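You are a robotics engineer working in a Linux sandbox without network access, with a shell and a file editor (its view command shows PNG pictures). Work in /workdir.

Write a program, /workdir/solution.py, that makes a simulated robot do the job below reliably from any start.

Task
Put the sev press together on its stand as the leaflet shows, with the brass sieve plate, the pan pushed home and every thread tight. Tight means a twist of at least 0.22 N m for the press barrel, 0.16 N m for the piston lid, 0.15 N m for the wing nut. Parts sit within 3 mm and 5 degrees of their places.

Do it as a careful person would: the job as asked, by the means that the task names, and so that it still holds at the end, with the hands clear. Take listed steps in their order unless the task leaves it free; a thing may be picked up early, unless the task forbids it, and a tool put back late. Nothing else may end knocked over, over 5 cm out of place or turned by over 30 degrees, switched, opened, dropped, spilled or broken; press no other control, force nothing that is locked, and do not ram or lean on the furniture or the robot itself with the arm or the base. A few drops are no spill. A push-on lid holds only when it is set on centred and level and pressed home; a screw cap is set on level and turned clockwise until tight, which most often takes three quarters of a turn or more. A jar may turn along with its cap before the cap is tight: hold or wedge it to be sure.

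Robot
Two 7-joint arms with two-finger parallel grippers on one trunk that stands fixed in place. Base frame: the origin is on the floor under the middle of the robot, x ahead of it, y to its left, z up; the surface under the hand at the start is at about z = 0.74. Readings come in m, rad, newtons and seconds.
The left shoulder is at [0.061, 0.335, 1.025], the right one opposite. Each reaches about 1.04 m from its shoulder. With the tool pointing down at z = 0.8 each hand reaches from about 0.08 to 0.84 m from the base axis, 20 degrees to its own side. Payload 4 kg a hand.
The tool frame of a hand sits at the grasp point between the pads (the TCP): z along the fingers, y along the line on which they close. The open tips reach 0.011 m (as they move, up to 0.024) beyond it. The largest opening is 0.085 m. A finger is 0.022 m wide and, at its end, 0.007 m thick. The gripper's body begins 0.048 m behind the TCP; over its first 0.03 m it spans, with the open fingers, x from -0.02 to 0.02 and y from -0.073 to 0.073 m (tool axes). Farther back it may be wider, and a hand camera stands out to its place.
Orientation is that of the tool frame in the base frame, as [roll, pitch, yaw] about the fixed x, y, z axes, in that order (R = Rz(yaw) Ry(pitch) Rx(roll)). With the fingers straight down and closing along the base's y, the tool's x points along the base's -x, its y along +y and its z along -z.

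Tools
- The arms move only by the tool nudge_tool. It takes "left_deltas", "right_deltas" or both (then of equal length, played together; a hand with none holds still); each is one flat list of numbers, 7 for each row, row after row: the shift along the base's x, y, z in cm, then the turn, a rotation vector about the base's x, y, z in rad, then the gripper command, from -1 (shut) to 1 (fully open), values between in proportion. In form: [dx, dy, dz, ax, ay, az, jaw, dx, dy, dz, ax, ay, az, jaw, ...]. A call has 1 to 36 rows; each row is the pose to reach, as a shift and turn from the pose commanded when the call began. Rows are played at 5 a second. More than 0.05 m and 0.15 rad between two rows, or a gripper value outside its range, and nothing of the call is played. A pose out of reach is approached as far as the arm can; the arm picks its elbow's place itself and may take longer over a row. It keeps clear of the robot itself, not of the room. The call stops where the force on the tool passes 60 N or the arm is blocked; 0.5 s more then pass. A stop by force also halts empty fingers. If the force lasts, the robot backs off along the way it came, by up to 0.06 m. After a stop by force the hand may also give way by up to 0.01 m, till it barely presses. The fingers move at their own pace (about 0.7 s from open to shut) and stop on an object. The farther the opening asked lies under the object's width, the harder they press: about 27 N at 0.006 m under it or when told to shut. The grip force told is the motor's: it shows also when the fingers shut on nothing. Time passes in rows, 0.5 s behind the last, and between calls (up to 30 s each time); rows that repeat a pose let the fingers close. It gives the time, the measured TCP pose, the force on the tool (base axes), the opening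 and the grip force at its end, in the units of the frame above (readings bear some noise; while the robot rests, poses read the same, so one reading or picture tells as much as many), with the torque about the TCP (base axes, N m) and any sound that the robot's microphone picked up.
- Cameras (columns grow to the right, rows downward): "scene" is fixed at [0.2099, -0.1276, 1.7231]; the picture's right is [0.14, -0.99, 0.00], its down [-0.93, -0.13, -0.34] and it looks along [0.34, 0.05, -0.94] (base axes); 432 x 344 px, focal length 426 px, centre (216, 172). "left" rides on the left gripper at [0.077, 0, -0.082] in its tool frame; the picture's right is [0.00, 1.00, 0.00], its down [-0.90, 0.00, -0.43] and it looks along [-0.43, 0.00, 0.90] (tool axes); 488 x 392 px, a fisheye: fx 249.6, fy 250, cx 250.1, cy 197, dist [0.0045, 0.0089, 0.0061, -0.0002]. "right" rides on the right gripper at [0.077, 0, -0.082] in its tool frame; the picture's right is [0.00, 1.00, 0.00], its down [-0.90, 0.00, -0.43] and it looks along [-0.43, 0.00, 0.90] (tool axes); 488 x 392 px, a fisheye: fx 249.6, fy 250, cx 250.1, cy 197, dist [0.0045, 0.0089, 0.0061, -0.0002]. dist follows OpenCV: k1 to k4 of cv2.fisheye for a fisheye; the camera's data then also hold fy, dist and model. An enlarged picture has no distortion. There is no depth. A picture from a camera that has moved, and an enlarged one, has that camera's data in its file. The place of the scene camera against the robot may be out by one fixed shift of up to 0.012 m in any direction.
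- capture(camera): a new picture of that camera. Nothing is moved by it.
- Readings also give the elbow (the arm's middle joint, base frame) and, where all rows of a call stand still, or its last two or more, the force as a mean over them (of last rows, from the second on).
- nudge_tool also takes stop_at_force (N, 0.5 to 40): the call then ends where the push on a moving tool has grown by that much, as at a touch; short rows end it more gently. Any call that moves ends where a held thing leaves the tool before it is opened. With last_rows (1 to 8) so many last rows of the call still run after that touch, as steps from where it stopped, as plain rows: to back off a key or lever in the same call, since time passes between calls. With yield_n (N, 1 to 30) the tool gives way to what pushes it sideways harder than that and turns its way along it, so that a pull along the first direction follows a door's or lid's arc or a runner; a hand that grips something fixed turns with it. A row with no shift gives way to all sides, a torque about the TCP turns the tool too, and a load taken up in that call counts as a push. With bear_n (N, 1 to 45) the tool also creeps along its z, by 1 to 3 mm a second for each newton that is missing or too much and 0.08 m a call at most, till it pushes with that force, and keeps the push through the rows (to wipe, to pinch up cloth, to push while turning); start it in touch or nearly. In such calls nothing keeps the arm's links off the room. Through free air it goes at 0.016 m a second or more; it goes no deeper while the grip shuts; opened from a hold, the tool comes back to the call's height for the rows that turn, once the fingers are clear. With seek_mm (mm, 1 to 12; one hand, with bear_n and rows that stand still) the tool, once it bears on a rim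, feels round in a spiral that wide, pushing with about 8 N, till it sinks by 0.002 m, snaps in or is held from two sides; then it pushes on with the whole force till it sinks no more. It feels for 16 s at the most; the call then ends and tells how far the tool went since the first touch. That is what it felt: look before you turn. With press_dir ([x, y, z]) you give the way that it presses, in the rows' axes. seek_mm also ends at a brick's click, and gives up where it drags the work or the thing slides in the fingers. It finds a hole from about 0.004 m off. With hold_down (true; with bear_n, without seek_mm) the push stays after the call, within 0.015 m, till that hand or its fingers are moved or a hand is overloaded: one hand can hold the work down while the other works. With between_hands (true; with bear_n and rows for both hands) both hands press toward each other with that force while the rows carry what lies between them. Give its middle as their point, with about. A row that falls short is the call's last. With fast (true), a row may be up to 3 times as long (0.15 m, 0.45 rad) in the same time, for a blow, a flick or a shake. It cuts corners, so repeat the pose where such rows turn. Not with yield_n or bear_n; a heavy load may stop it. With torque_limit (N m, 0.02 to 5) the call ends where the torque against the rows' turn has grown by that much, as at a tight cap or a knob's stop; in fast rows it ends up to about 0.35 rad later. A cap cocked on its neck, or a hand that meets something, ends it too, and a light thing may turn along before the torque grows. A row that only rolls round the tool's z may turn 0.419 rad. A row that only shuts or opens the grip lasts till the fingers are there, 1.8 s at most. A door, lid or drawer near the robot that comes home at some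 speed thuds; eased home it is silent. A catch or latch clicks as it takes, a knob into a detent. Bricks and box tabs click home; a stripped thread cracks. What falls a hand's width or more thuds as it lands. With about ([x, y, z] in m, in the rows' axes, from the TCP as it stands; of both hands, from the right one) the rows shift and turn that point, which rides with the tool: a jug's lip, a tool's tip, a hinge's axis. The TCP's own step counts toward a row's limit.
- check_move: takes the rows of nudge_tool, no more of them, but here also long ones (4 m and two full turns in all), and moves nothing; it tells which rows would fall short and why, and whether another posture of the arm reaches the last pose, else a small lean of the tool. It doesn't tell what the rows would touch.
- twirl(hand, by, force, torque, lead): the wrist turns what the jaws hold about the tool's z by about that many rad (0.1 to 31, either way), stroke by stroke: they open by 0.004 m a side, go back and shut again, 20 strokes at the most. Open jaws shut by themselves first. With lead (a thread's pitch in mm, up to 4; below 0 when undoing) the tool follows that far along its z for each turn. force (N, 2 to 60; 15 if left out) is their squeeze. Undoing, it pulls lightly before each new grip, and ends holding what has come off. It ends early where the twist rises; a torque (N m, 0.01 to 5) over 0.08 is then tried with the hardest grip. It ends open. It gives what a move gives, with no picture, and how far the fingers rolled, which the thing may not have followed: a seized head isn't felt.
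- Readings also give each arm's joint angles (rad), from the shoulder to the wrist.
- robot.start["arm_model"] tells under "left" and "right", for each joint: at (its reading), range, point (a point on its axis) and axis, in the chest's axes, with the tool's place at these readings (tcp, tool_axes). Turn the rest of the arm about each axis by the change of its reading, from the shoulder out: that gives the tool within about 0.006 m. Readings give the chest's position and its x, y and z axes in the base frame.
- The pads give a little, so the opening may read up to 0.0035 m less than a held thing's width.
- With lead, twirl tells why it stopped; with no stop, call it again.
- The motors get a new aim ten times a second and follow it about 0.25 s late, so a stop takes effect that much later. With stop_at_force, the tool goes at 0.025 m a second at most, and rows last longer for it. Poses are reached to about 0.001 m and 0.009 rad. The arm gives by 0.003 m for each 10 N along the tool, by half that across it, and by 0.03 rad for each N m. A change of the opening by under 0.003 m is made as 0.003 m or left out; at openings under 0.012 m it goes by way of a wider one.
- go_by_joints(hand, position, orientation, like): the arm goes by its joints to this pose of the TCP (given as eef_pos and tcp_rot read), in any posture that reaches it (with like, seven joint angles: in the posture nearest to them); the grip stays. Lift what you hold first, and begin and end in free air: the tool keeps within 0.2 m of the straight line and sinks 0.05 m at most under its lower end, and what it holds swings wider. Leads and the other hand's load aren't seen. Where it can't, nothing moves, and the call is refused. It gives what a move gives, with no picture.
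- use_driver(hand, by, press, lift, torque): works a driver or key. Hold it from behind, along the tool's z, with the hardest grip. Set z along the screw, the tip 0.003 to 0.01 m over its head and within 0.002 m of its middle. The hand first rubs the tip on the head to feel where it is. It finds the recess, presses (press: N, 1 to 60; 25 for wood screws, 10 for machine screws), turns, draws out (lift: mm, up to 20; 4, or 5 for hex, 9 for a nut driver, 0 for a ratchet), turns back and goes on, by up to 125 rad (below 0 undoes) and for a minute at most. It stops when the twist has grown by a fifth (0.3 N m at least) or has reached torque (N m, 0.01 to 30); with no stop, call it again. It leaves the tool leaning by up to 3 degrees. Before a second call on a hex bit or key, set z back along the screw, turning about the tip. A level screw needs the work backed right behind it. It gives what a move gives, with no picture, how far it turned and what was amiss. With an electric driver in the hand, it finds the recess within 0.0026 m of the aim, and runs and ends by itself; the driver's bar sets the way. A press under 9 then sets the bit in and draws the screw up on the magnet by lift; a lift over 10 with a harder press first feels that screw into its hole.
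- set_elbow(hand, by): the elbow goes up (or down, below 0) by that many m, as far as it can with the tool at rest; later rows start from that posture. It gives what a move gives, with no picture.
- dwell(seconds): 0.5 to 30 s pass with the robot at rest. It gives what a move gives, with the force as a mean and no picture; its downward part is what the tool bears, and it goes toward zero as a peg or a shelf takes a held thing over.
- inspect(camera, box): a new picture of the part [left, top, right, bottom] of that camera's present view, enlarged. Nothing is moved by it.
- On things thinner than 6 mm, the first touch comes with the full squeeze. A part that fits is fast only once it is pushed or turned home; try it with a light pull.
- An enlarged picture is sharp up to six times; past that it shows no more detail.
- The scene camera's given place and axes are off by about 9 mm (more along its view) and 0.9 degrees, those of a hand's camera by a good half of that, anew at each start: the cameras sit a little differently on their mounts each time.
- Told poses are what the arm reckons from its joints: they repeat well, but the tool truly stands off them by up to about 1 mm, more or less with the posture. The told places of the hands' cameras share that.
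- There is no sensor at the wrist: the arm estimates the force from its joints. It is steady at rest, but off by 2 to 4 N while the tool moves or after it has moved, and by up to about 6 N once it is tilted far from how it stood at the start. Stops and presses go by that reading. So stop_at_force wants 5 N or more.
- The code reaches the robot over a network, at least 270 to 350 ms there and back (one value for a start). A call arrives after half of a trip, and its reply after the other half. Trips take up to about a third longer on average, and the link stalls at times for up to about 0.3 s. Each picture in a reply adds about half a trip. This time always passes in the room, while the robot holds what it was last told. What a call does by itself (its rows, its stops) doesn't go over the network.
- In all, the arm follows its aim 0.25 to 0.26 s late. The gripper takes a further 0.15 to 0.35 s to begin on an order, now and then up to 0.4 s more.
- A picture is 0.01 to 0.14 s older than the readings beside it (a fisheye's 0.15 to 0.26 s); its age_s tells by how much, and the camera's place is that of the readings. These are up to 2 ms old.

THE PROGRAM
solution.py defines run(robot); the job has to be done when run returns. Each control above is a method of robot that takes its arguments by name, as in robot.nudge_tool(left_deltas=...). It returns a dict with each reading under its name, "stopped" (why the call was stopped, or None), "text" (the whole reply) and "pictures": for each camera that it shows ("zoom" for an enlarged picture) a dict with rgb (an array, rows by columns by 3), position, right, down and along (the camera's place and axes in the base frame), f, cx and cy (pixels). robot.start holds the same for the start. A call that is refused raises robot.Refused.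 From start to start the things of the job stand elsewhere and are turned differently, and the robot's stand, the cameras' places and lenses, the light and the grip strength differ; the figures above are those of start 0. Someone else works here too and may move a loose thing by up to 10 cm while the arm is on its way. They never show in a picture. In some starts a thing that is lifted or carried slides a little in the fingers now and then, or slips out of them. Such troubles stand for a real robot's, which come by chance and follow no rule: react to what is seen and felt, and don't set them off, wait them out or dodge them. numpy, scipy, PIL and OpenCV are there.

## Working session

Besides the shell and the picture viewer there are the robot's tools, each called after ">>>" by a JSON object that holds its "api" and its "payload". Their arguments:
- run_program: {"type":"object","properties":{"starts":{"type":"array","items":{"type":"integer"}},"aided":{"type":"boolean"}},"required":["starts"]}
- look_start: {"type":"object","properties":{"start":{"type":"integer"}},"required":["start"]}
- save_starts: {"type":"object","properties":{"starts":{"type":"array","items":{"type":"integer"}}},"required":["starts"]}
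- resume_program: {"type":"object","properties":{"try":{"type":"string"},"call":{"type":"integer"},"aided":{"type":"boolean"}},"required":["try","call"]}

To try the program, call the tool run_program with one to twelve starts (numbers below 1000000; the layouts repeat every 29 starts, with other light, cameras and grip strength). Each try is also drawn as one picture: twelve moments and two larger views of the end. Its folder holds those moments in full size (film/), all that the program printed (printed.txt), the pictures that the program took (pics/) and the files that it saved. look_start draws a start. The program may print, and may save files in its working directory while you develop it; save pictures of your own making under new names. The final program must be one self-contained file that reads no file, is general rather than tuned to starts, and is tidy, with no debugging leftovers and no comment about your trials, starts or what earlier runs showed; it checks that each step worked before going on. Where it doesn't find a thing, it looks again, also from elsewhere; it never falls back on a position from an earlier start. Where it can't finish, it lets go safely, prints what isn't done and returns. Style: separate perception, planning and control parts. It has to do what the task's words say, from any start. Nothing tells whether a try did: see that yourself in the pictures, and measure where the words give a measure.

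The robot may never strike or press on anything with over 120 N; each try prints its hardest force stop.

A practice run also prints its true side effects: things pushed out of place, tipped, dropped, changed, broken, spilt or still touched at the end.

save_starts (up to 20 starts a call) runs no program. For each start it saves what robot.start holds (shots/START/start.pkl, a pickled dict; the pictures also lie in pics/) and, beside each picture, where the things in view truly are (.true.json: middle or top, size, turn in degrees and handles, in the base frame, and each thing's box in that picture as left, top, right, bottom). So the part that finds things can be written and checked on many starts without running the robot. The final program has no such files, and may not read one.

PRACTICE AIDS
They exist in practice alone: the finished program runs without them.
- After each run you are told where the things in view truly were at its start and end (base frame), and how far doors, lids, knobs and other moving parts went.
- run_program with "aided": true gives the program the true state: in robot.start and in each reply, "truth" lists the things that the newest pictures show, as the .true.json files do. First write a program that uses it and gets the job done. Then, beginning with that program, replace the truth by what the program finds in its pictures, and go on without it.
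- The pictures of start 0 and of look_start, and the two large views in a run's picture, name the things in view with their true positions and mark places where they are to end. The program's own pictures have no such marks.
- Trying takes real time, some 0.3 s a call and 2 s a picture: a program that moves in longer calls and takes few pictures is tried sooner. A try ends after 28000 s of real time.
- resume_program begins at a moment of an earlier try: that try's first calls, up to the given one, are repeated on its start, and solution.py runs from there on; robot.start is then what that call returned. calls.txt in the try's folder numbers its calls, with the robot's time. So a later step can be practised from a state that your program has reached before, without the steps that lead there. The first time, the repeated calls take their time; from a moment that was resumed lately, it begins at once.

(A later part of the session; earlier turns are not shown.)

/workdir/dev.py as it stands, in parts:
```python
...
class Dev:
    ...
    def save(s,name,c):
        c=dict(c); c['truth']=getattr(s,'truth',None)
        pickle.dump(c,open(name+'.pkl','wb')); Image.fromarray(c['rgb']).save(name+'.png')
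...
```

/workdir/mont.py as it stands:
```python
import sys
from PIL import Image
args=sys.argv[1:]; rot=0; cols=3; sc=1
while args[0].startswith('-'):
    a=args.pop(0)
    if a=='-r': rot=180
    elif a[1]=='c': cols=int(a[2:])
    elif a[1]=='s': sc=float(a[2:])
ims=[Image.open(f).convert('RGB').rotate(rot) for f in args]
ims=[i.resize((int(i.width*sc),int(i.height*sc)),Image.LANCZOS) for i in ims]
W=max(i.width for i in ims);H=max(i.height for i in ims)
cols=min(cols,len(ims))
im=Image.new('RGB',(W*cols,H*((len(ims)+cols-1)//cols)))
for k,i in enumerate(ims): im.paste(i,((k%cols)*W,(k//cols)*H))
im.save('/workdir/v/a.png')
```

View /workdir/v/a.png

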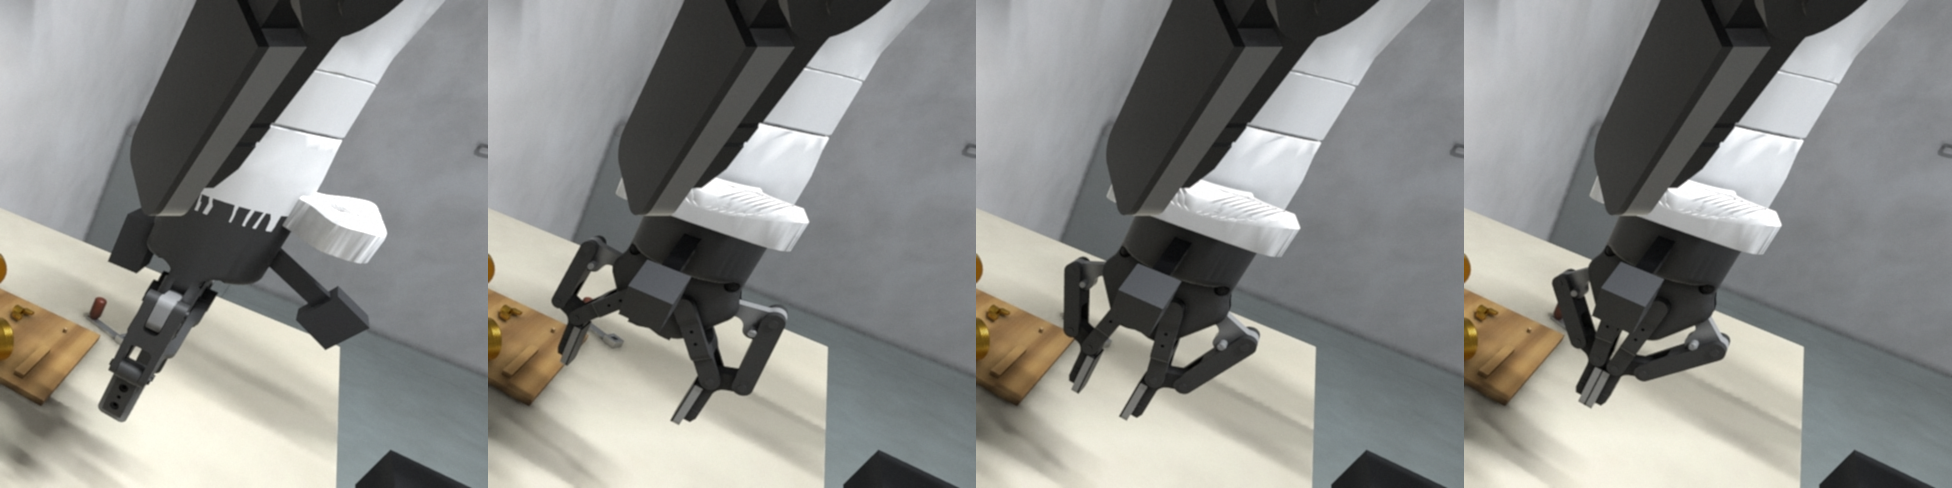

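```bash
cd /workdir/runs/008_start0; tail -12 printed.txt | cut -c1-330 | sed 's/right_//g'; cd /workdir; python3 mont.py -c4 shots/4/pics/000_scene.png shots/0/pics/000_left.png  shots/13/pics/000_left.png shots/14/pics/000_scene.png shots/18/pics/000_scene.png shots/26/pics/000_scene.png shots/2/pics/000_left.png shots/9/pics/000_right.png
```

```text
STOPPED stopped in row 9 (right hand): the held thing left the tool; the commanded pose is now the measured one
short 0.037449840633402585 clock: 48.9
left_eef_pos: [0.4304, 0.2103, 1.0479]
left_tcp_rot: [-2.965, 0.382, 2.513]
left_contact_force: [0.3, 2.5, 3.6]
left_ft_torque: [-0.19, 0.08, -0.01]
left_opening: 0.0853
left_grasp_force: 0.2
left_joint angles: [-1.044, 0.74, -1.854, 1.876, 0.644, 1.114, 2.88]
left_elbow: [0.1889, 0.578,
{'stopped': None, 'clock': 52.7, 'eef_pos': [0.4528, -0.0358, 0.812], 'tcp_rot': [-3.14, -0.003, 0.857], 'contact_force': [0.0, -0.1, 0.1], 'ft_torque': [0.01, 0.04, -0.07], 'opening': 0.0, 'grasp_force': 21.9, 'joint angles': [0.56, 0.707, -0.126, 1.667, 0.113, 0.773, 0.12], 'elbo
{'stopped': None, 'text': 'right hand would fall short: row 2 (row 2: joint 4 at its end (1 is at the shoulder); short by 0.383 m and 0.0 rad; no clear posture reaches the last pose from here)', 'right hand would fall short': 'row 2 (row 2: joint 4 at its end (1 is at the shoulder); short by 0.383 m and 0.0 rad; no clear posture
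```

View /workdir/v/a.png

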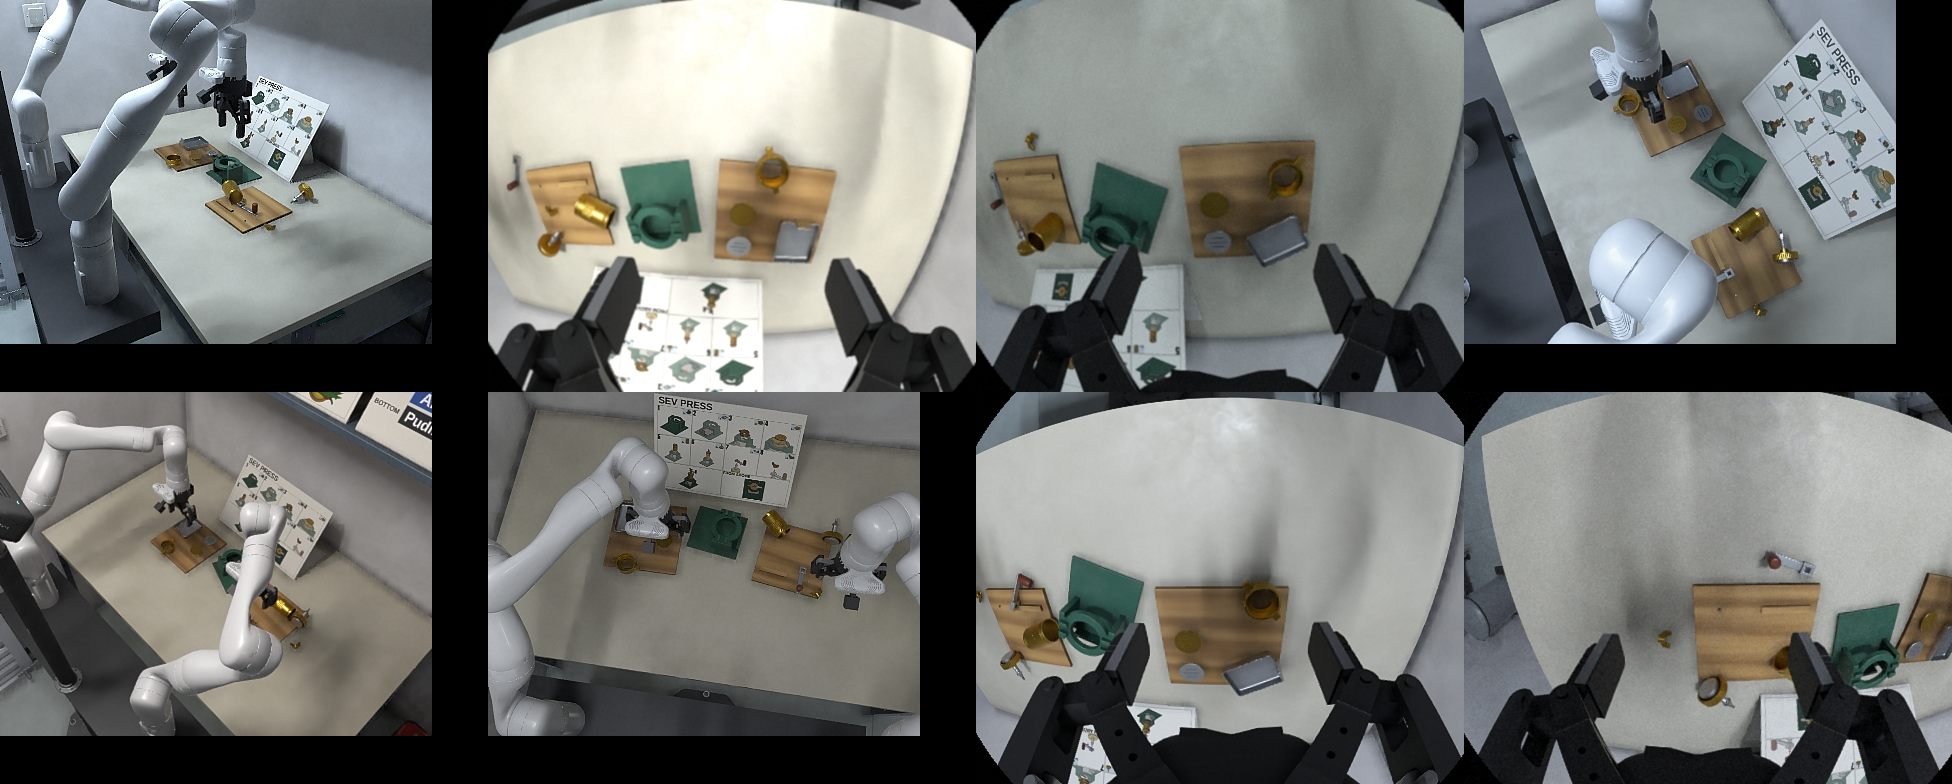

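```bash
cd /workdir/runs/008_start0; grep "^{'stopped': None" printed.txt | tail -5 | head -3| cut -c1-330 | sed 's/right_//g'; python3 ../../mont.py -c4 -s0.8 film/0[89]* film/1*
```

```text
{'stopped': None, 'clock': 39.2, 'eef_pos': [0.5728, -0.0359, 0.8122], 'tcp_rot': [-3.14, 0.0, 1.66], 'contact_force': [-0.2, 0.5, 1.0], 'ft_torque': [-0.09, -0.07, -0.11], 'opening': 0.0299, 'grasp_force': 0.0, 'joint angles': [0.358, 0.92, -0.326, 1.239, 0.302, 1.033, 0.941], 'el
{'stopped': None, 'clock': 42.6, 'eef_pos': [0.5737, -0.0356, 0.8126], 'tcp_rot': [-3.141, 0.0, 1.658], 'contact_force': [1.9, 0.0, 1.0], 'mean force': [2.13, 0.16, 1.11], 'ft_torque': [0.08, -0.28, -0.09], 'opening': 0.0169, 'grasp_force': 26.8, 'joint angles': [0.358, 0.918, -0.3
{'stopped': None, 'clock': 46.4, 'eef_pos': [0.5711, -0.0369, 0.8273], 'tcp_rot': [-3.131, 0.005, 1.651], 'contact_force': [-0.6, -0.8, -16.9], 'mean force': [-0.59, -0.91, -16.56], 'ft_torque': [0.14, 0.28, -0.18], 'opening': 0.018, 'grasp_force': 26.8, 'joint angles': [0.358, 0.9
```

View /workdir/v/a.png

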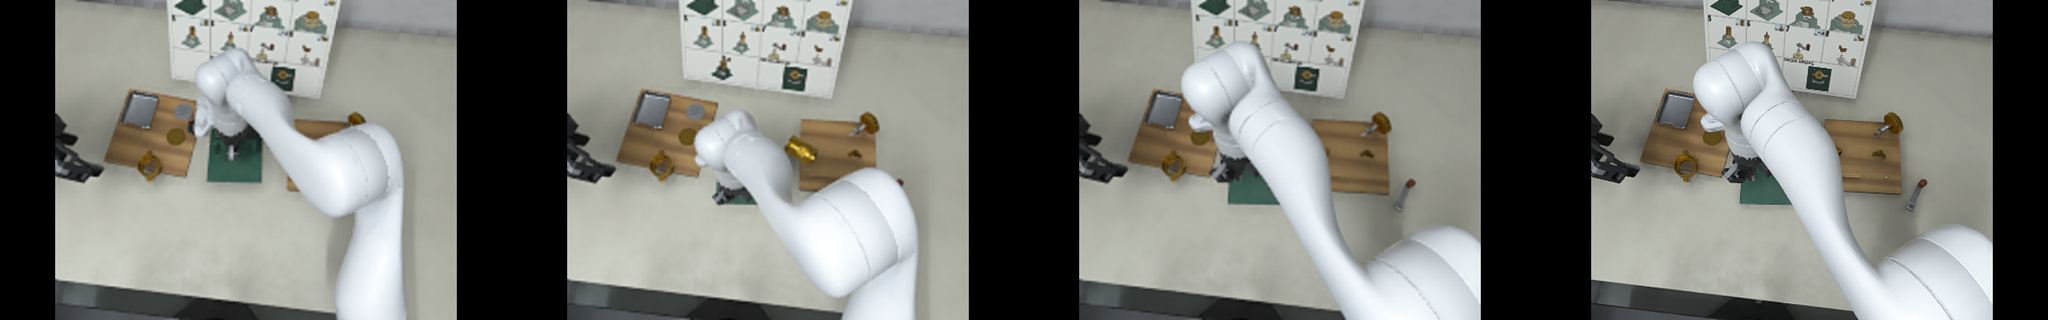

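```bash
cd /workdir; cat > truth.py <<'E'
import json,glob
def truth(s):
    d={}
    for f in glob.glob(f'/workdir/shots/{s%29}/pics/*.true.json'):
        for t in json.load(open(f))['things']: d[t['name']]=t
    return d
E
python3 -c "
import numpy as np,pickle
from truth import truth
m=pickle.load(open('shots/0/start.pkl','rb'))['arm_model']
for h in m:
    p=np.array(m[h]['point']); print(h,np.linalg.norm(np.diff(p,axis=0),axis=1),np.linalg.norm(p[3]-p[1]),np.linalg.norm(p[5]-p[3]),np.linalg.norm(p[5]-m[h]['tcp']))
for s in range(29):
    t=truth(s)['press stand']; f=np.radians(t['yaw']-90); c=np.array(t['centre'][:2])-0.0265*np.array([np.cos(f),np.sin(f)])
    dl=np.linalg.norm(c-[0.06,0.33]);dr=np.linalg.norm(c-[0.06,-0.33])
    print(s,c.round(3),int((np.degrees(f)+180)%360-180),round(dl,3),round(dr,3),'*'*int(max(0,min(dl,dr)-0.665)*100))
"
```

```text
left [0.12851288 0.21049675 0.21043358 0.20849885 0.10596481 0.1675    ] 0.42074321147227084 0.3144317573019621 0.3095000646203487
right [0.12851401 0.2104619  0.21048173 0.20847681 0.10592242 0.16740015] 0.42082496361313926 0.3143696232144575 0.30950029079146274
0 [ 0.609 -0.033] -175 0.658 0.625 
1 [ 0.644 -0.034] -73 0.688 0.655 
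2 [0.667 0.039] 158 0.673 0.71 
3 [0.648 0.131] -103 0.621 0.747 
4 [0.645 0.03 ] 2 0.657 0.687 
5 [ 0.612 -0.051] 168 0.67 0.619 
6 [0.535 0.067] -9 0.543 0.619 
7 [ 0.703 -0.04 ] -104 0.742 0.706 ****
8 [ 0.638 -0.068] -166 0.701 0.635 
9 [ 0.709 -0.102] -174 0.78 0.688 **
10 [ 0.565 -0.114] -1 0.672 0.549 
11 [ 0.681 -0.004] -168 0.705 0.701 ***
12 [0.621 0.03 ] 33 0.636 0.666 
13 [0.649 0.032] 157 0.661 0.691 
14 [ 0.652 -0.019] 30 0.687 0.669 
15 [0.605 0.054] 179 0.612 0.667 
16 [0.665 0.007] 178 0.686 0.693 **
17 [0.677 0.04 ] 10 0.681 0.72 *
18 [ 0.66 -0.04] -112 0.705 0.666 
19 [ 0.686 -0.082] -82 0.75 0.674 
20 [0.629 0.113] -111 0.61 0.721 
21 [ 0.712 -0.056] -89 0.757 0.707 ****
22 [0.668 0.042] 175 0.673 0.713 
23 [ 0.58 -0.02] 174 0.627 0.606 
24 [0.678 0.078] 173 0.668 0.741 
25 [ 0.708 -0.064] -173 0.759 0.701 ***
26 [ 0.654 -0.021] 81 0.69 0.669 
27 [0.6   0.087] 14 0.593 0.682 
28 [0.678 0.09 ] -180 0.662 0.747 
```

```bash
mkdir -p /workdir/src; cd /workdir/src; cat > a_geometry.py <<'E'
"""Assembles the sev press: pan, cup, sieve plate, barrel, lid, crank and wing nut on the stand.

The file has five parts: geometry (shapes of the things and the hand), perception (poses from
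pictures), planning (reach, clearance, grasps), control (arm moves) and the job itself.
Poses are 4 x 4 matrices in the base frame. Shapes are written in mm; all else is in m.
"""
import itertools
from dataclasses import dataclass, field

import cv2
import numpy as np
from scipy.spatial.transform import Rotation

# ======================================================================================
# Geometry
# ======================================================================================

MM = 0.001
X, Y, Z = np.eye(3)
BRASS, STEEL, GREEN, RED, WOOD, BLACK, PAPER = range(7)


def unit(v):
    v = np.asarray(v, float)
    return v / np.maximum(np.linalg.norm(v, axis=-1, keepdims=True), 1e-12)


def wrap(angle, period=2 * np.pi):
    return (angle + period / 2) % period - period / 2


def pose_of(rotation=None, position=(0, 0, 0)):
    pose = np.eye(4)
    if rotation is not None:
        pose[:3, :3] = rotation
    pose[:3, 3] = position
    return pose


def shift(x=0.0, y=0.0, z=0.0):
    return pose_of(position=(x, y, z))


def turn(rotvec, about=(0, 0, 0)):
    rotation = cv2.Rodrigues(np.asarray(rotvec, float))[0]
    return pose_of(rotation, np.asarray(about) - rotation @ about)


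def inverse(pose):
    return pose_of(pose[:3, :3].T, -pose[:3, :3].T @ pose[:3, 3])


def apply(pose, points):
    return np.asarray(points) @ pose[:3, :3].T + pose[:3, 3]


def rotvec_between(start, end):
    """The turn, about base axes, that takes one pose's axes to the other's."""
    return Rotation.from_matrix(end[:3, :3] @ start[:3, :3].T).as_rotvec()


def swing(a, b):
    """The shortest turn that takes direction a to direction b."""
    normal = np.cross(a, b)
    return unit(normal) * angle_between(a, b)


def angle_between(a, b):
    return float(np.arctan2(np.linalg.norm(np.cross(a, b)), np.dot(a, b)))


def heading(vector):
    return float(np.arctan2(vector[1], vector[0]))


def level(angle):
    return np.array([np.cos(angle), np.sin(angle), 0.0])


def circle(radius, centre=(0, 0), sides=None):
    angles = np.linspace(0, 2 * np.pi, sides or (36 if radius > 12 else 20), endpoint=False)
    return np.column_stack([np.cos(angles), np.sin(angles)]) * radius + centre


def rectangle(x, y, corner=0.0):
    centres = [(x[1] - corner, y[1] - corner), (x[0] + corner, y[1] - corner),
               (x[0] + corner, y[0] + corner), (x[1] - corner, y[0] + corner)]
    arc = np.linspace(0, np.pi / 2, 5) if corner else [0.0]
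    return np.array([centre + corner * level(k * np.pi / 2 + a)[:2]
                     for k, centre in enumerate(centres) for a in arc])


class Prism:
    """A convex outline (counter-clockwise, mm) drawn out along z, with an optional hole."""

    def __init__(self, outline, z, material, hole=None, rounding=0.4, frame=None):
        self.outline = np.asarray(outline, float) * MM
        self.hole = None if hole is None else np.asarray(hole, float) * MM
        self.z = np.asarray(z, float) * MM
        self.material = material
        self.rounding = rounding * MM
        self.frame = np.eye(4) if frame is None else frame
        caps = np.array([[0, 0, -1, -self.z[0]], [0, 0, 1, self.z[1]]])
        self.planes = self._placed(np.vstack([self._sides(self.outline), caps]))
        self.hole_planes = None if hole is None else self._placed(self._sides(self.hole))
        self.corners = apply(self.frame, [[*p, z] for z in self.z for p in self.outline])

    @staticmethod
    def _sides(outline):
        along = unit(np.roll(outline, -1, axis=0) - outline)
        normals = np.column_stack([along[:, 1], -along[:, 0], np.zeros(len(along))])
        return np.column_stack([normals, np.sum(normals[:, :2] * outline, axis=1)])

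    def _placed(self, planes):
        normals = planes[:, :3] @ self.frame[:3, :3].T
        return np.column_stack([normals, planes[:, 3] + normals @ self.frame[:3, 3]])

    def distance(self, points):
        """A lower bound of each point's distance from the body; negative inside."""
        gap = (points @ self.planes[:, :3].T - self.planes[:, 3]).max(axis=1)
        if self.hole is None:
            return gap
        inner = (points @ self.hole_planes[:, :3].T - self.hole_planes[:, 3]).max(axis=1)
        return np.maximum(gap, -inner)

    def entry(self, eye, rays):
        """How far each ray from the eye runs before it meets the body (inf for a miss)."""
        near, far = self._span(self.planes, eye, rays)
        if self.hole is not None:
            hole_near, hole_far = self._span(self.hole_planes, eye, rays)
            near = np.where((hole_near <= near) & (near < hole_far), hole_far, near)
        return np.where((near < far) & (far > 0), near, np.inf)

    @staticmethod
    def _span(planes, eye, rays):
        rate = rays @ planes[:, :3].T + 1e-12
        reach = (planes[:, 3] - planes[:, :3] @ eye) / rate
        return (np.where(rate < 0, reach, -np.inf).max(axis=1),
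                np.where(rate > 0, reach, np.inf).min(axis=1))

    def edges(self, step):
        """Samples along all edges: point, tangent and the normals of the two faces."""
        rows = []
        heights = self.z[0] + self._spread(self.z[1] - self.z[0], step)
        for outline, sign in ((self.outline, 1), (self.hole, -1)):
            if outline is None:
                continue
            normals = sign * self._sides(outline)[:, :3]
            legs = np.roll(outline, -1, axis=0) - outline
            ends = np.cumsum(np.linalg.norm(legs, axis=1))
            for run in self._spread(ends[-1], step):
                k = np.searchsorted(ends, run)
                along = unit(legs[k])
                point = outline[k] + legs[k] - (ends[k] - run) * along
                rows += [[*point, z, *along, 0, *normals[k], *cap]
                         for z, cap in zip(self.z, (-Z, Z))]
            if sign > 0:
                rows += [[*point, z, *Z, *normals[k], *normals[k - 1]]
                         for k, point in enumerate(outline) for z in heights]
        rows = np.array(rows).reshape(-1, 4, 3) @ self.frame[:3, :3].T
        rows[:, 0] += self.frame[:3, 3]
        return rows

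    @staticmethod
    def _spread(length, step):
        count = int(length / step + 1.0137)
        return (np.arange(count) + 0.5) * length / count


def box(x, y, z, material, **options):
    return Prism(rectangle(sorted(x), sorted(y)), z, material, **options)


def tube(radius, z, material, bore=0.0, centre=(0, 0), **options):
    hole = circle(bore, centre) if bore else None
    return Prism(circle(radius, centre), z, material, hole, **options)


@dataclass
class Edges:
    """Edge samples of a shape that one eye can see, in the shape's frame."""
    points: np.ndarray
    across: np.ndarray
    material: np.ndarray
    outline: np.ndarray
    contour: np.ndarray
    index: np.ndarray

    def take(self, chosen):
        return Edges(*(values[chosen] for values in vars(self).values()))


class Shape:
    """A rigid union of prisms."""

    def __init__(self, prisms, step=2.0):
        self.prisms = prisms
        self.step = step * MM
        samples, owners = [], []
        for k, prism in enumerate(prisms):
            rows = prism.edges(self.step)
            buried = np.zeros(len(rows), bool)
            for other in prisms[:k] + prisms[k + 1:]:
                for a, b in ((1, -1), (-1, 1)):
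                    probe = rows[:, 0] + 0.15 * MM * (a * rows[:, 2] + b * rows[:, 3])
                    buried |= other.distance(probe) < 0
            samples.append(rows[~buried])
            owners += [k] * len(samples[-1])
        self.points, self.tangents, self.face_a, self.face_b = np.vstack(samples).transpose(1, 0, 2)
        self.material = np.array([prism.material for prism in prisms])[owners]
        self.rounding = np.array([prism.rounding for prism in prisms])[owners, None]
        self.corners = np.vstack([prism.corners for prism in prisms])
        self.centre = (self.corners.min(axis=0) + self.corners.max(axis=0)) / 2
        self.radius = np.linalg.norm(self.corners - self.centre, axis=1).max()

    def distance(self, points):
        return np.min([prism.distance(points) for prism in self.prisms], axis=0)

    def entry(self, eye, rays):
        return np.min([prism.entry(eye, rays) for prism in self.prisms], axis=0)

    def lowest(self, pose):
        return float(apply(pose, self.corners)[:, 2].min())

    def seen_from(self, eye, every=1):
        """The edges that face the eye and that the shape itself does not hide."""
        rays = self.points - eye
        front_a = np.sum(rays * self.face_a, axis=1) < 0
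        front_b = np.sum(rays * self.face_b, axis=1) < 0
        bend = np.sum(self.face_a * self.face_b, axis=1)
        index = np.flatnonzero((front_a != front_b) | (front_a & front_b & (bend < 0.7)))[::every]
        contour = (front_a != front_b)[index]
        outward = self.face_a[index] + self.face_b[index]
        across = unit(np.cross(self.tangents[index], rays[index]))
        across *= np.where(np.sum(across * outward, axis=1) < 0, -1, 1)[:, None]
        bulge = np.where(contour[:, None], across, unit(outward))
        points = self.points[index] + self.rounding[index] * (bulge - outward / (1 + bend[index, None]))
        probes = self.points[index] + 0.25 * MM * bulge - eye
        depth = np.linalg.norm(probes, axis=1)
        hit = self.entry(eye, probes / depth[:, None])
        edges = Edges(points, across, self.material[index], contour & np.isinf(hit), contour, index)
        return edges.take(hit > depth - 0.3 * MM)


E
cat > b_view.py <<'E'
# ======================================================================================
# Perception
# ======================================================================================

class Camera:
    """What has been learnt about one camera: its offset on its mount and its colour cast."""

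    def __init__(self):
        self.offset = np.eye(4)
        self.gains = np.ones(3, np.float32)


def ramp(values, low, high):
    return np.clip((values - low) / (high - low), 0, 1)


class View:
    """One picture with its camera's pose, its material maps and the things that block it."""

    def __init__(self, picture, camera, blockers=()):
        axes = np.column_stack([picture[name] for name in ("right", "down", "along")])
        self.told = pose_of(Rotation.from_matrix(axes).as_matrix(), picture["position"])
        self.camera = camera
        self.blockers = list(blockers)
        self.focal = np.array([picture["f"], picture.get("fy", picture["f"])])
        self.middle = np.array([picture["cx"], picture["cy"]]) - 0.5
        self.lens = picture["dist"] if picture.get("model") == "fisheye" else None
        self.raw = picture["rgb"]
        self.size = np.array(self.raw.shape[1::-1])
        self.rgb = self.raw.astype(np.float32) / 255 * camera.gains
        self._cache = {}

    @property
    def pose(self):
        return self.told @ self.camera.offset

    @property
    def eye(self):
        return self.pose[:3, 3]

    def project(self, points):
        local = apply(inverse(self.pose), points)
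        if self.lens is None:
            return local[..., :2] / np.maximum(local[..., 2:], 1e-3) * self.focal + self.middle
        spread = np.linalg.norm(local[..., :2], axis=-1, keepdims=True)
        angle = np.arctan2(spread, local[..., 2:])
        bent = angle * (1 + sum(k * angle ** (2 * n + 2) for n, k in enumerate(self.lens)))
        return unit(local[..., :2]) * bent * self.focal + self.middle

    def inside(self, pixels, margin=3):
        within = np.all((pixels >= margin) & (pixels <= self.size - 1 - margin), axis=-1)
        if self.lens is not None:
            within &= np.linalg.norm(pixels - self.size / 2, axis=-1) < 0.54 * self.size[0]
        return within

    def sees(self, points, others=()):
        """Which points lie in the picture and are not hidden by the hand or by other bodies."""
        visible = self.inside(self.project(points))
        for shape, pose in self.blockers + list(others):
            back = inverse(pose)
            eye = apply(back, self.eye)
            rays = apply(back, points[visible]) - eye
            depth = np.linalg.norm(rays, axis=1)
            visible[visible] = shape.entry(eye, rays / depth[:, None]) > depth - 1.5 * MM
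        return visible

    def pixels_per_metre(self, point):
        return self.focal[0] / np.linalg.norm(point - self.eye)

    def share(self, material):
        """How much each pixel's colour looks like the material, from 0 to 1."""
        if material not in self._cache:
            red, green, blue = cv2.split(cv2.GaussianBlur(self.rgb, (0, 0), 0.8) + 0.02)
            yellow = (green - blue) / (green + blue)
            warm = (red - green) / (red + green)
            if material == BRASS:
                share = ramp(yellow, 0.26, 0.38) * ramp(warm, 0.42, 0.34) * ramp(warm, -0.08, -0.02)
            elif material == GREEN:
                share = ramp(-warm, 0.05, 0.13)
            elif material == RED:
                share = ramp(warm - yellow, 0.10, 0.18)
            elif material == WOOD:
                share = ramp(yellow, 0.05, 0.10) * ramp(yellow, 0.38, 0.26) * ramp(warm, 0.03, 0.08)
            elif material == BLACK:
                share = ramp(red + green + blue, 0.9, 0.6) * ramp(np.hypot(yellow, warm), 0.25, 0.15)
            else:
                share = ramp(np.hypot(yellow, warm), 0.12, 0.07)
            self._cache[material] = share
        return self._cache[material]

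    def slopes(self, blur):
        """Brightness and colour gradients at a blur, relative to the local brightness."""
        blur = float(2 ** (np.round(2 * np.log2(max(blur, 1.0))) / 2))
        if ("slopes", blur) not in self._cache:
            mix = np.array([[0.3, 0.55, 0.15], [1.2, -1.2, 0], [0.5, 0.7, -1.2]], np.float32)
            image = cv2.GaussianBlur(self.rgb @ mix.T, (0, 0), blur)
            light = cv2.GaussianBlur(image[..., 0], (0, 0), 2 * blur)[..., None] + 0.1
            gain = 2.5 * np.hypot(blur, 1.0) / 8 / light
            self._cache["slopes", blur] = [cv2.Sobel(image, -1, *d) * gain for d in ((1, 0), (0, 1))]
        return self._cache["slopes", blur]


def sample(image, pixels):
    pixels = pixels.astype(np.float32)
    return cv2.remap(image, pixels[..., 0], pixels[..., 1], cv2.INTER_LINEAR,
                     borderMode=cv2.BORDER_REPLICATE)


@dataclass
class Matches:
    """Picture edges found beside a shape's edges: how far across each lies and how well it suits."""
    view: View
    edges: Edges
    local: np.ndarray
    across: np.ndarray
    offsets: np.ndarray
    strength: np.ndarray

    def residuals(self, pose, width):
        """Per sample: the remaining gap to the picture's edge, and the weight of that gap."""
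        moved = apply(inverse(self.view.pose) @ pose, self.edges.points) - self.local
        gaps = self.offsets - np.sum(moved * self.across, axis=1, keepdims=True)
        likely = self.strength * np.exp(-0.5 * (gaps / width) ** 2)
        total = likely.sum(axis=1)
        weight = total / (total + 0.15) * np.where(self.edges.contour, 1.0, 0.35)
        return (likely * gaps).sum(axis=1) / np.maximum(total, 1e-9), weight

    def jacobian(self, pose, pivot):
        """How the gaps close as the shape shifts and turns about a pivot (base axes)."""
        across = self.across @ self.view.pose[:3, :3].T
        return np.hstack([across, np.cross(apply(pose, self.edges.points) - pivot, across)])


def match_edges(view, shape, pose, reach, others=(), every=1):
    """Searches the picture across each visible edge of the shape, up to reach on either side."""
    edges = shape.seen_from(apply(inverse(pose), view.eye), every)
    edges = edges.take(view.sees(apply(pose, edges.points), others))
    if len(edges.points) < 4:
        return None
    points, across = apply(pose, edges.points), edges.across @ pose[:3, :3].T
    scale = view.pixels_per_metre(points.mean(axis=0))
    blur = max(1.0, reach * scale / 9)
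    count = max(4, int(reach * scale / (0.7 * blur)))
    steps = np.linspace(-1, 1, 2 * count + 1) * max(reach, 3 / scale)
    pixels = view.project(points[:, None] + steps[:, None] * across[:, None])
    along = view.project(points + MM * unit(np.cross(across, points - view.eye))) - pixels[:, count]
    tx, ty = unit(along).T[:, :, None, None]
    gx, gy = (sample(slope, pixels) for slope in view.slopes(blur))
    response = np.sqrt(np.maximum(((gy * tx - gx * ty) ** 2 - (gx * tx + gy * ty) ** 2).sum(axis=2), 0))
    strength = response / (response + 0.15) * (response > 0.04) * view.inside(pixels)
    for material in np.unique(edges.material):
        rows = edges.material == material
        share = np.pad(sample(view.share(material), pixels[rows]), ((0, 0), (3, 3)), mode="edge")
        inner, outer = share[:, :-6], share[:, 6:]
        step = 0.5 * inner if material == STEEL else np.maximum(inner - outer, 0)
        strength[rows] *= np.where(edges.outline[rows, None], 0.25 + 0.75 * step, 0.5)
    left, middle, right = response[:, :-2], response[:, 1:-1], response[:, 2:]
    peaks = strength[:, 1:-1] * ((middle > left) & (middle >= right))
    between = 0.5 * (left - right) / np.minimum(left - 2 * middle + right, -1e-6)
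    offsets = steps[1:-1] + np.clip(between, -0.5, 0.5) * (steps[1] - steps[0])
    best = np.argsort(-peaks, axis=1)[:, :4]
    back = inverse(view.pose)
    return Matches(view, edges, apply(back, points), across @ back[:3, :3].T,
                   np.take_along_axis(offsets, best, 1), np.take_along_axis(peaks, best, 1))


def stepped(pose, step, pivot):
    return shift(*step[:3]) @ turn(step[3:], pivot) @ pose


E
cd /workdir; cat > measure.py <<'E'
import pickle,glob,sys
exec(open('/workdir/src/a_geometry.py').read()+open('/workdir/src/b_view.py').read())
from PIL import Image
def load(f,cam): return View(pickle.load(open(f,'rb')),cam)
def overlay(view,items,sc=2,crop=None):
    im=cv2.resize(view.raw,None,fx=sc,fy=sc,interpolation=cv2.INTER_CUBIC)
    for k,(shape,pose) in enumerate(items):
        e=shape.seen_from(apply(inverse(pose),view.eye))
        e=e.take(view.sees(apply(pose,e.points),items[:k]+items[k+1:]))
        for u,o,c in zip((view.project(apply(pose,e.points))+0.5)*sc-0.5,e.outline,e.contour):
            cv2.circle(im,(int(u[0]*16),int(u[1]*16)),14,(255,0,255) if o else (0,200,255) if c else (255,60,0),-1,cv2.LINE_AA,4)
    return im
def mont(ims,cols=3,name='/workdir/v/a.png'):
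    W=max(i.shape[1] for i in ims);H=max(i.shape[0] for i in ims);cols=min(cols,len(ims))
    im=Image.new('RGB',(W*cols,H*((len(ims)+cols-1)//cols)))
    for k,i in enumerate(ims): im.paste(Image.fromarray(i),((k%cols)*W,(k//cols)*H))
    im.save(name)
def fit_dims(build,dims,groups,cams=(),free=None,sched=(6,4,2.5,1.5,1,0.8,0.8),prior=1.5,lock=None,pv=0):
    """groups: list of [pose, views]; cams: cameras to be calibrated; pv: per view slack in mm"""
    dims=dict(dims); free=list(dims) if free is None else free; d0=dict(dims)
    allv=[v for g in groups for v in g[1]]
    for reach in sched:
        shape=build(**dims); dP=[]
        for k in free:
            s2=build(**{**dims,k:dims[k]+1e-4})
            dP.append((s2.points-shape.points)/1e-7 if s2.points.shape==shape.points.shape else 0*shape.points)
        dP=np.array(dP).reshape(len(free),len(shape.points),3)
        ms=[(gi,match_edges(v,shape,g[0],reach*MM)) for gi,g in enumerate(groups) for v in g[1]]
        ms=[m for m in ms if m[1] is not None]
        n=6*len(groups)+6*len(cams)+len(free); o=n-len(free)
        for width in (reach/2,reach/3,reach/3,reach/4,reach/4):
            H=np.eye(n)*1e-6; b=np.zeros(n); rs=[]
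            for gi,m in ms:
                pose=groups[gi][0]; r,w=m.residuals(pose,width*MM); J=np.zeros((len(r),n))
                J[:,6*gi:6*gi+6]=m.jacobian(pose,pose[:3,3])
                if m.view.camera in cams:
                    c=6*len(groups)+6*cams.index(m.view.camera); J[:,c:c+6]=-np.hstack([m.across,np.cross(m.local,m.across)])
                J[:,o:]=np.einsum('knj,nj->nk',dP[:,m.edges.index],m.edges.across)
                H+=J.T@(J*w[:,None]); b+=J.T@(w*r); rs.append((np.sqrt((w*r*r).sum()/w.sum())*1e3,w.mean()))
            for i,k in enumerate(free): H[o+i,o+i]+=0.3; b[o+i]-=0.3*(dims[k]-d0[k])*MM
            for gi in range(len(groups)):
                H[6*gi+np.arange(6),6*gi+np.arange(6)]+=[.01,.01,.01,1e-4,1e-4,1e-4]
                for j in (lock or []): H[6*gi+j,6*gi+j]+=1e6
            st=np.linalg.solve(H,b)
            for gi,g in enumerate(groups): g[0]=stepped(g[0],st[6*gi:6*gi+6],g[0][:3,3])
            for ci,c in enumerate(cams):
                s=st[6*len(groups)+6*ci:][:6]; c.offset=c.offset@stepped(np.eye(4),s,np.zeros(3))
            for i,k in enumerate(free): dims[k]+=st[o+i]/MM
            for gi,m in ms: m.edges.points+=np.einsum('knj,k->nj',dP[:,m.edges.index],st[o:])
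    print('rms/w',np.round(rs,2).tolist())
    print({k:round(float(v),2) for k,v in dims.items()})
    for g in groups: print('pose',g[0][:3,3].round(4),np.degrees(Rotation.from_matrix(g[0][:3,:3]).as_euler('xyz')).round(2))
    for c in cams: print('cam',(c.offset[:3,3]*1e3).round(2),np.degrees(Rotation.from_matrix(c.offset[:3,:3]).as_rotvec()).round(2))
    return dims
E
cat > m1.py <<'E'
from measure import *
def stand(xb=-51,xf=104,yb=70,z0=1,zb=6,xw=32,wi=44,wo=54,zt=66,ri=29,ro=44,zr=56,br=20,p0=8,p1=17,q0=35,q1=49,zp=74,b0=-48,b1=-42,by=40,bz=35):
    P=[box((xb,xf),(-yb,yb),(z0,zb),GREEN,rounding=1.2),tube(ro,(zr,zt),GREEN,bore=ri,rounding=0.8),box((b0,b1),(-by,by),(zb,bz),GREEN,rounding=1)]
    for s in(1,-1):
        P+=[box((-xw,xw),(s*wi,s*wo),(zb,zt),GREEN,rounding=1.2),box((-br,br),(s*36,s*(wi+2)),(zr,zt),GREEN,rounding=1)]
        P+=[box((t*p0,t*p1),(s*q0,s*q1),(zt,zp),GREEN,rounding=1.2) for t in(1,-1)]
    return Shape(P,3)
import inspect
def defaults(f): return {k:float(v.default) for k,v in inspect.signature(f).parameters.items()}
if __name__=='__main__':
    L,R=Camera(),Camera()
    lv=[load(f,L) for f in sorted(glob.glob('runs/007_start0/lstand?.pkl')+glob.glob('runs/006_start0/stand?.pkl'))]
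    rv=[load(f,R) for f in sorted(glob.glob('runs/007_start0/rstand?.pkl'))]
    p=shift(0.6094,-0.0327,0.74)@turn(Z*np.radians(-175))
    g=[[p,lv],[p.copy(),rv]]
    fit_dims(stand,defaults(stand),g,[L,R],free=[],sched=(14,10,8,6,4))
    d=fit_dims(stand,defaults(stand),g,[L,R],free=[k for k in defaults(stand) if k not in('z0',)],sched=(6,5,4,3,2,1.5,1,1),lock=[])
    pickle.dump((L,R,d,g[0][0],g[1][0]),open('cal0.pkl','wb'))
    s=stand(**d)
    mont([overlay(lv[i],[(s,g[0][0])],1.3) for i in(0,4,5,8,9)]+[overlay(rv[2],[(s,g[1][0])],1.3)])
E
time python3 m1.py
```

```text
rms/w [[0.7, 0.51], [0.63, 0.5], [0.67, 0.46], [0.64, 0.48], [0.75, 0.52], [0.8, 0.44], [0.63, 0.5], [0.68, 0.46], [0.68, 0.46], [0.68, 0.51], [0.57, 0.5], [0.65, 0.49], [0.77, 0.45], [0.6, 0.47], [0.64, 0.48], [0.57, 0.5]]
{'xb': -51.0, 'xf': 104.0, 'yb': 70.0, 'z0': 1.0, 'zb': 6.0, 'xw': 32.0, 'wi': 44.0, 'wo': 54.0, 'zt': 66.0, 'ri': 29.0, 'ro': 44.0, 'zr': 56.0, 'br': 20.0, 'p0': 8.0, 'p1': 17.0, 'q0': 35.0, 'q1': 49.0, 'zp': 74.0, 'b0': -48.0, 'b1': -42.0, 'by': 40.0, 'bz': 35.0}
pose [ 0.6079 -0.0327  0.7381] [ 7.0000e-02 -7.7000e-01 -1.7415e+02]
pose [ 0.6094 -0.0326  0.7409] [ 7.0000e-02 -5.2000e-01 -1.7481e+02]
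cam [ 1.11 -2.47 13.08] [ 0.55  0.41 -0.7 ]
cam [ 3.15  3.22 -4.14] [1.07 0.22 0.21]
rms/w [[0.18, 0.5], [0.21, 0.45], [0.2, 0.43], [0.2, 0.43], [0.24, 0.46], [0.24, 0.36], [0.18, 0.46], [0.21, 0.43], [0.2, 0.39], [0.23, 0.39], [0.18, 0.45], [0.19, 0.45], [0.24, 0.36], [0.2, 0.42], [0.2, 0.42], [0.18, 0.46]]
{'xb': -50.0, 'xf': 104.59, 'yb': 69.82, 'z0': 1.0, 'zb': 5.32, 'xw': 29.59, 'wi': 42.21, 'wo': 53.64, 'zt': 63.36, 'ri': 29.37, 'ro': 45.06, 'zr': 53.04, 'br': 22.36, 'p0': 6.66, 'p1': 14.84, 'q0': 33.02, 'q1': 49.89, 'zp': 71.58, 'b0': -48.87, 'b1': -42.17, 'by': 41.51, 'bz': 26.01}
pose [ 0.6085 -0.0327  0.7405] [ 3.0000e-02 -1.9000e-01 -1.7434e+02]
pose [ 0.6098 -0.0325  0.7426] [ 3.000e-02 -2.400e-01 -1.747e+02]
cam [ 0.71 -4.22 13.48] [ 0.13  0.46 -0.53]
cam [ 3.02  0.02 -3.28] [0.48 0.28 0.11]
real	0m8.049s
user	0m8.502s
sys	0m0.918s
```

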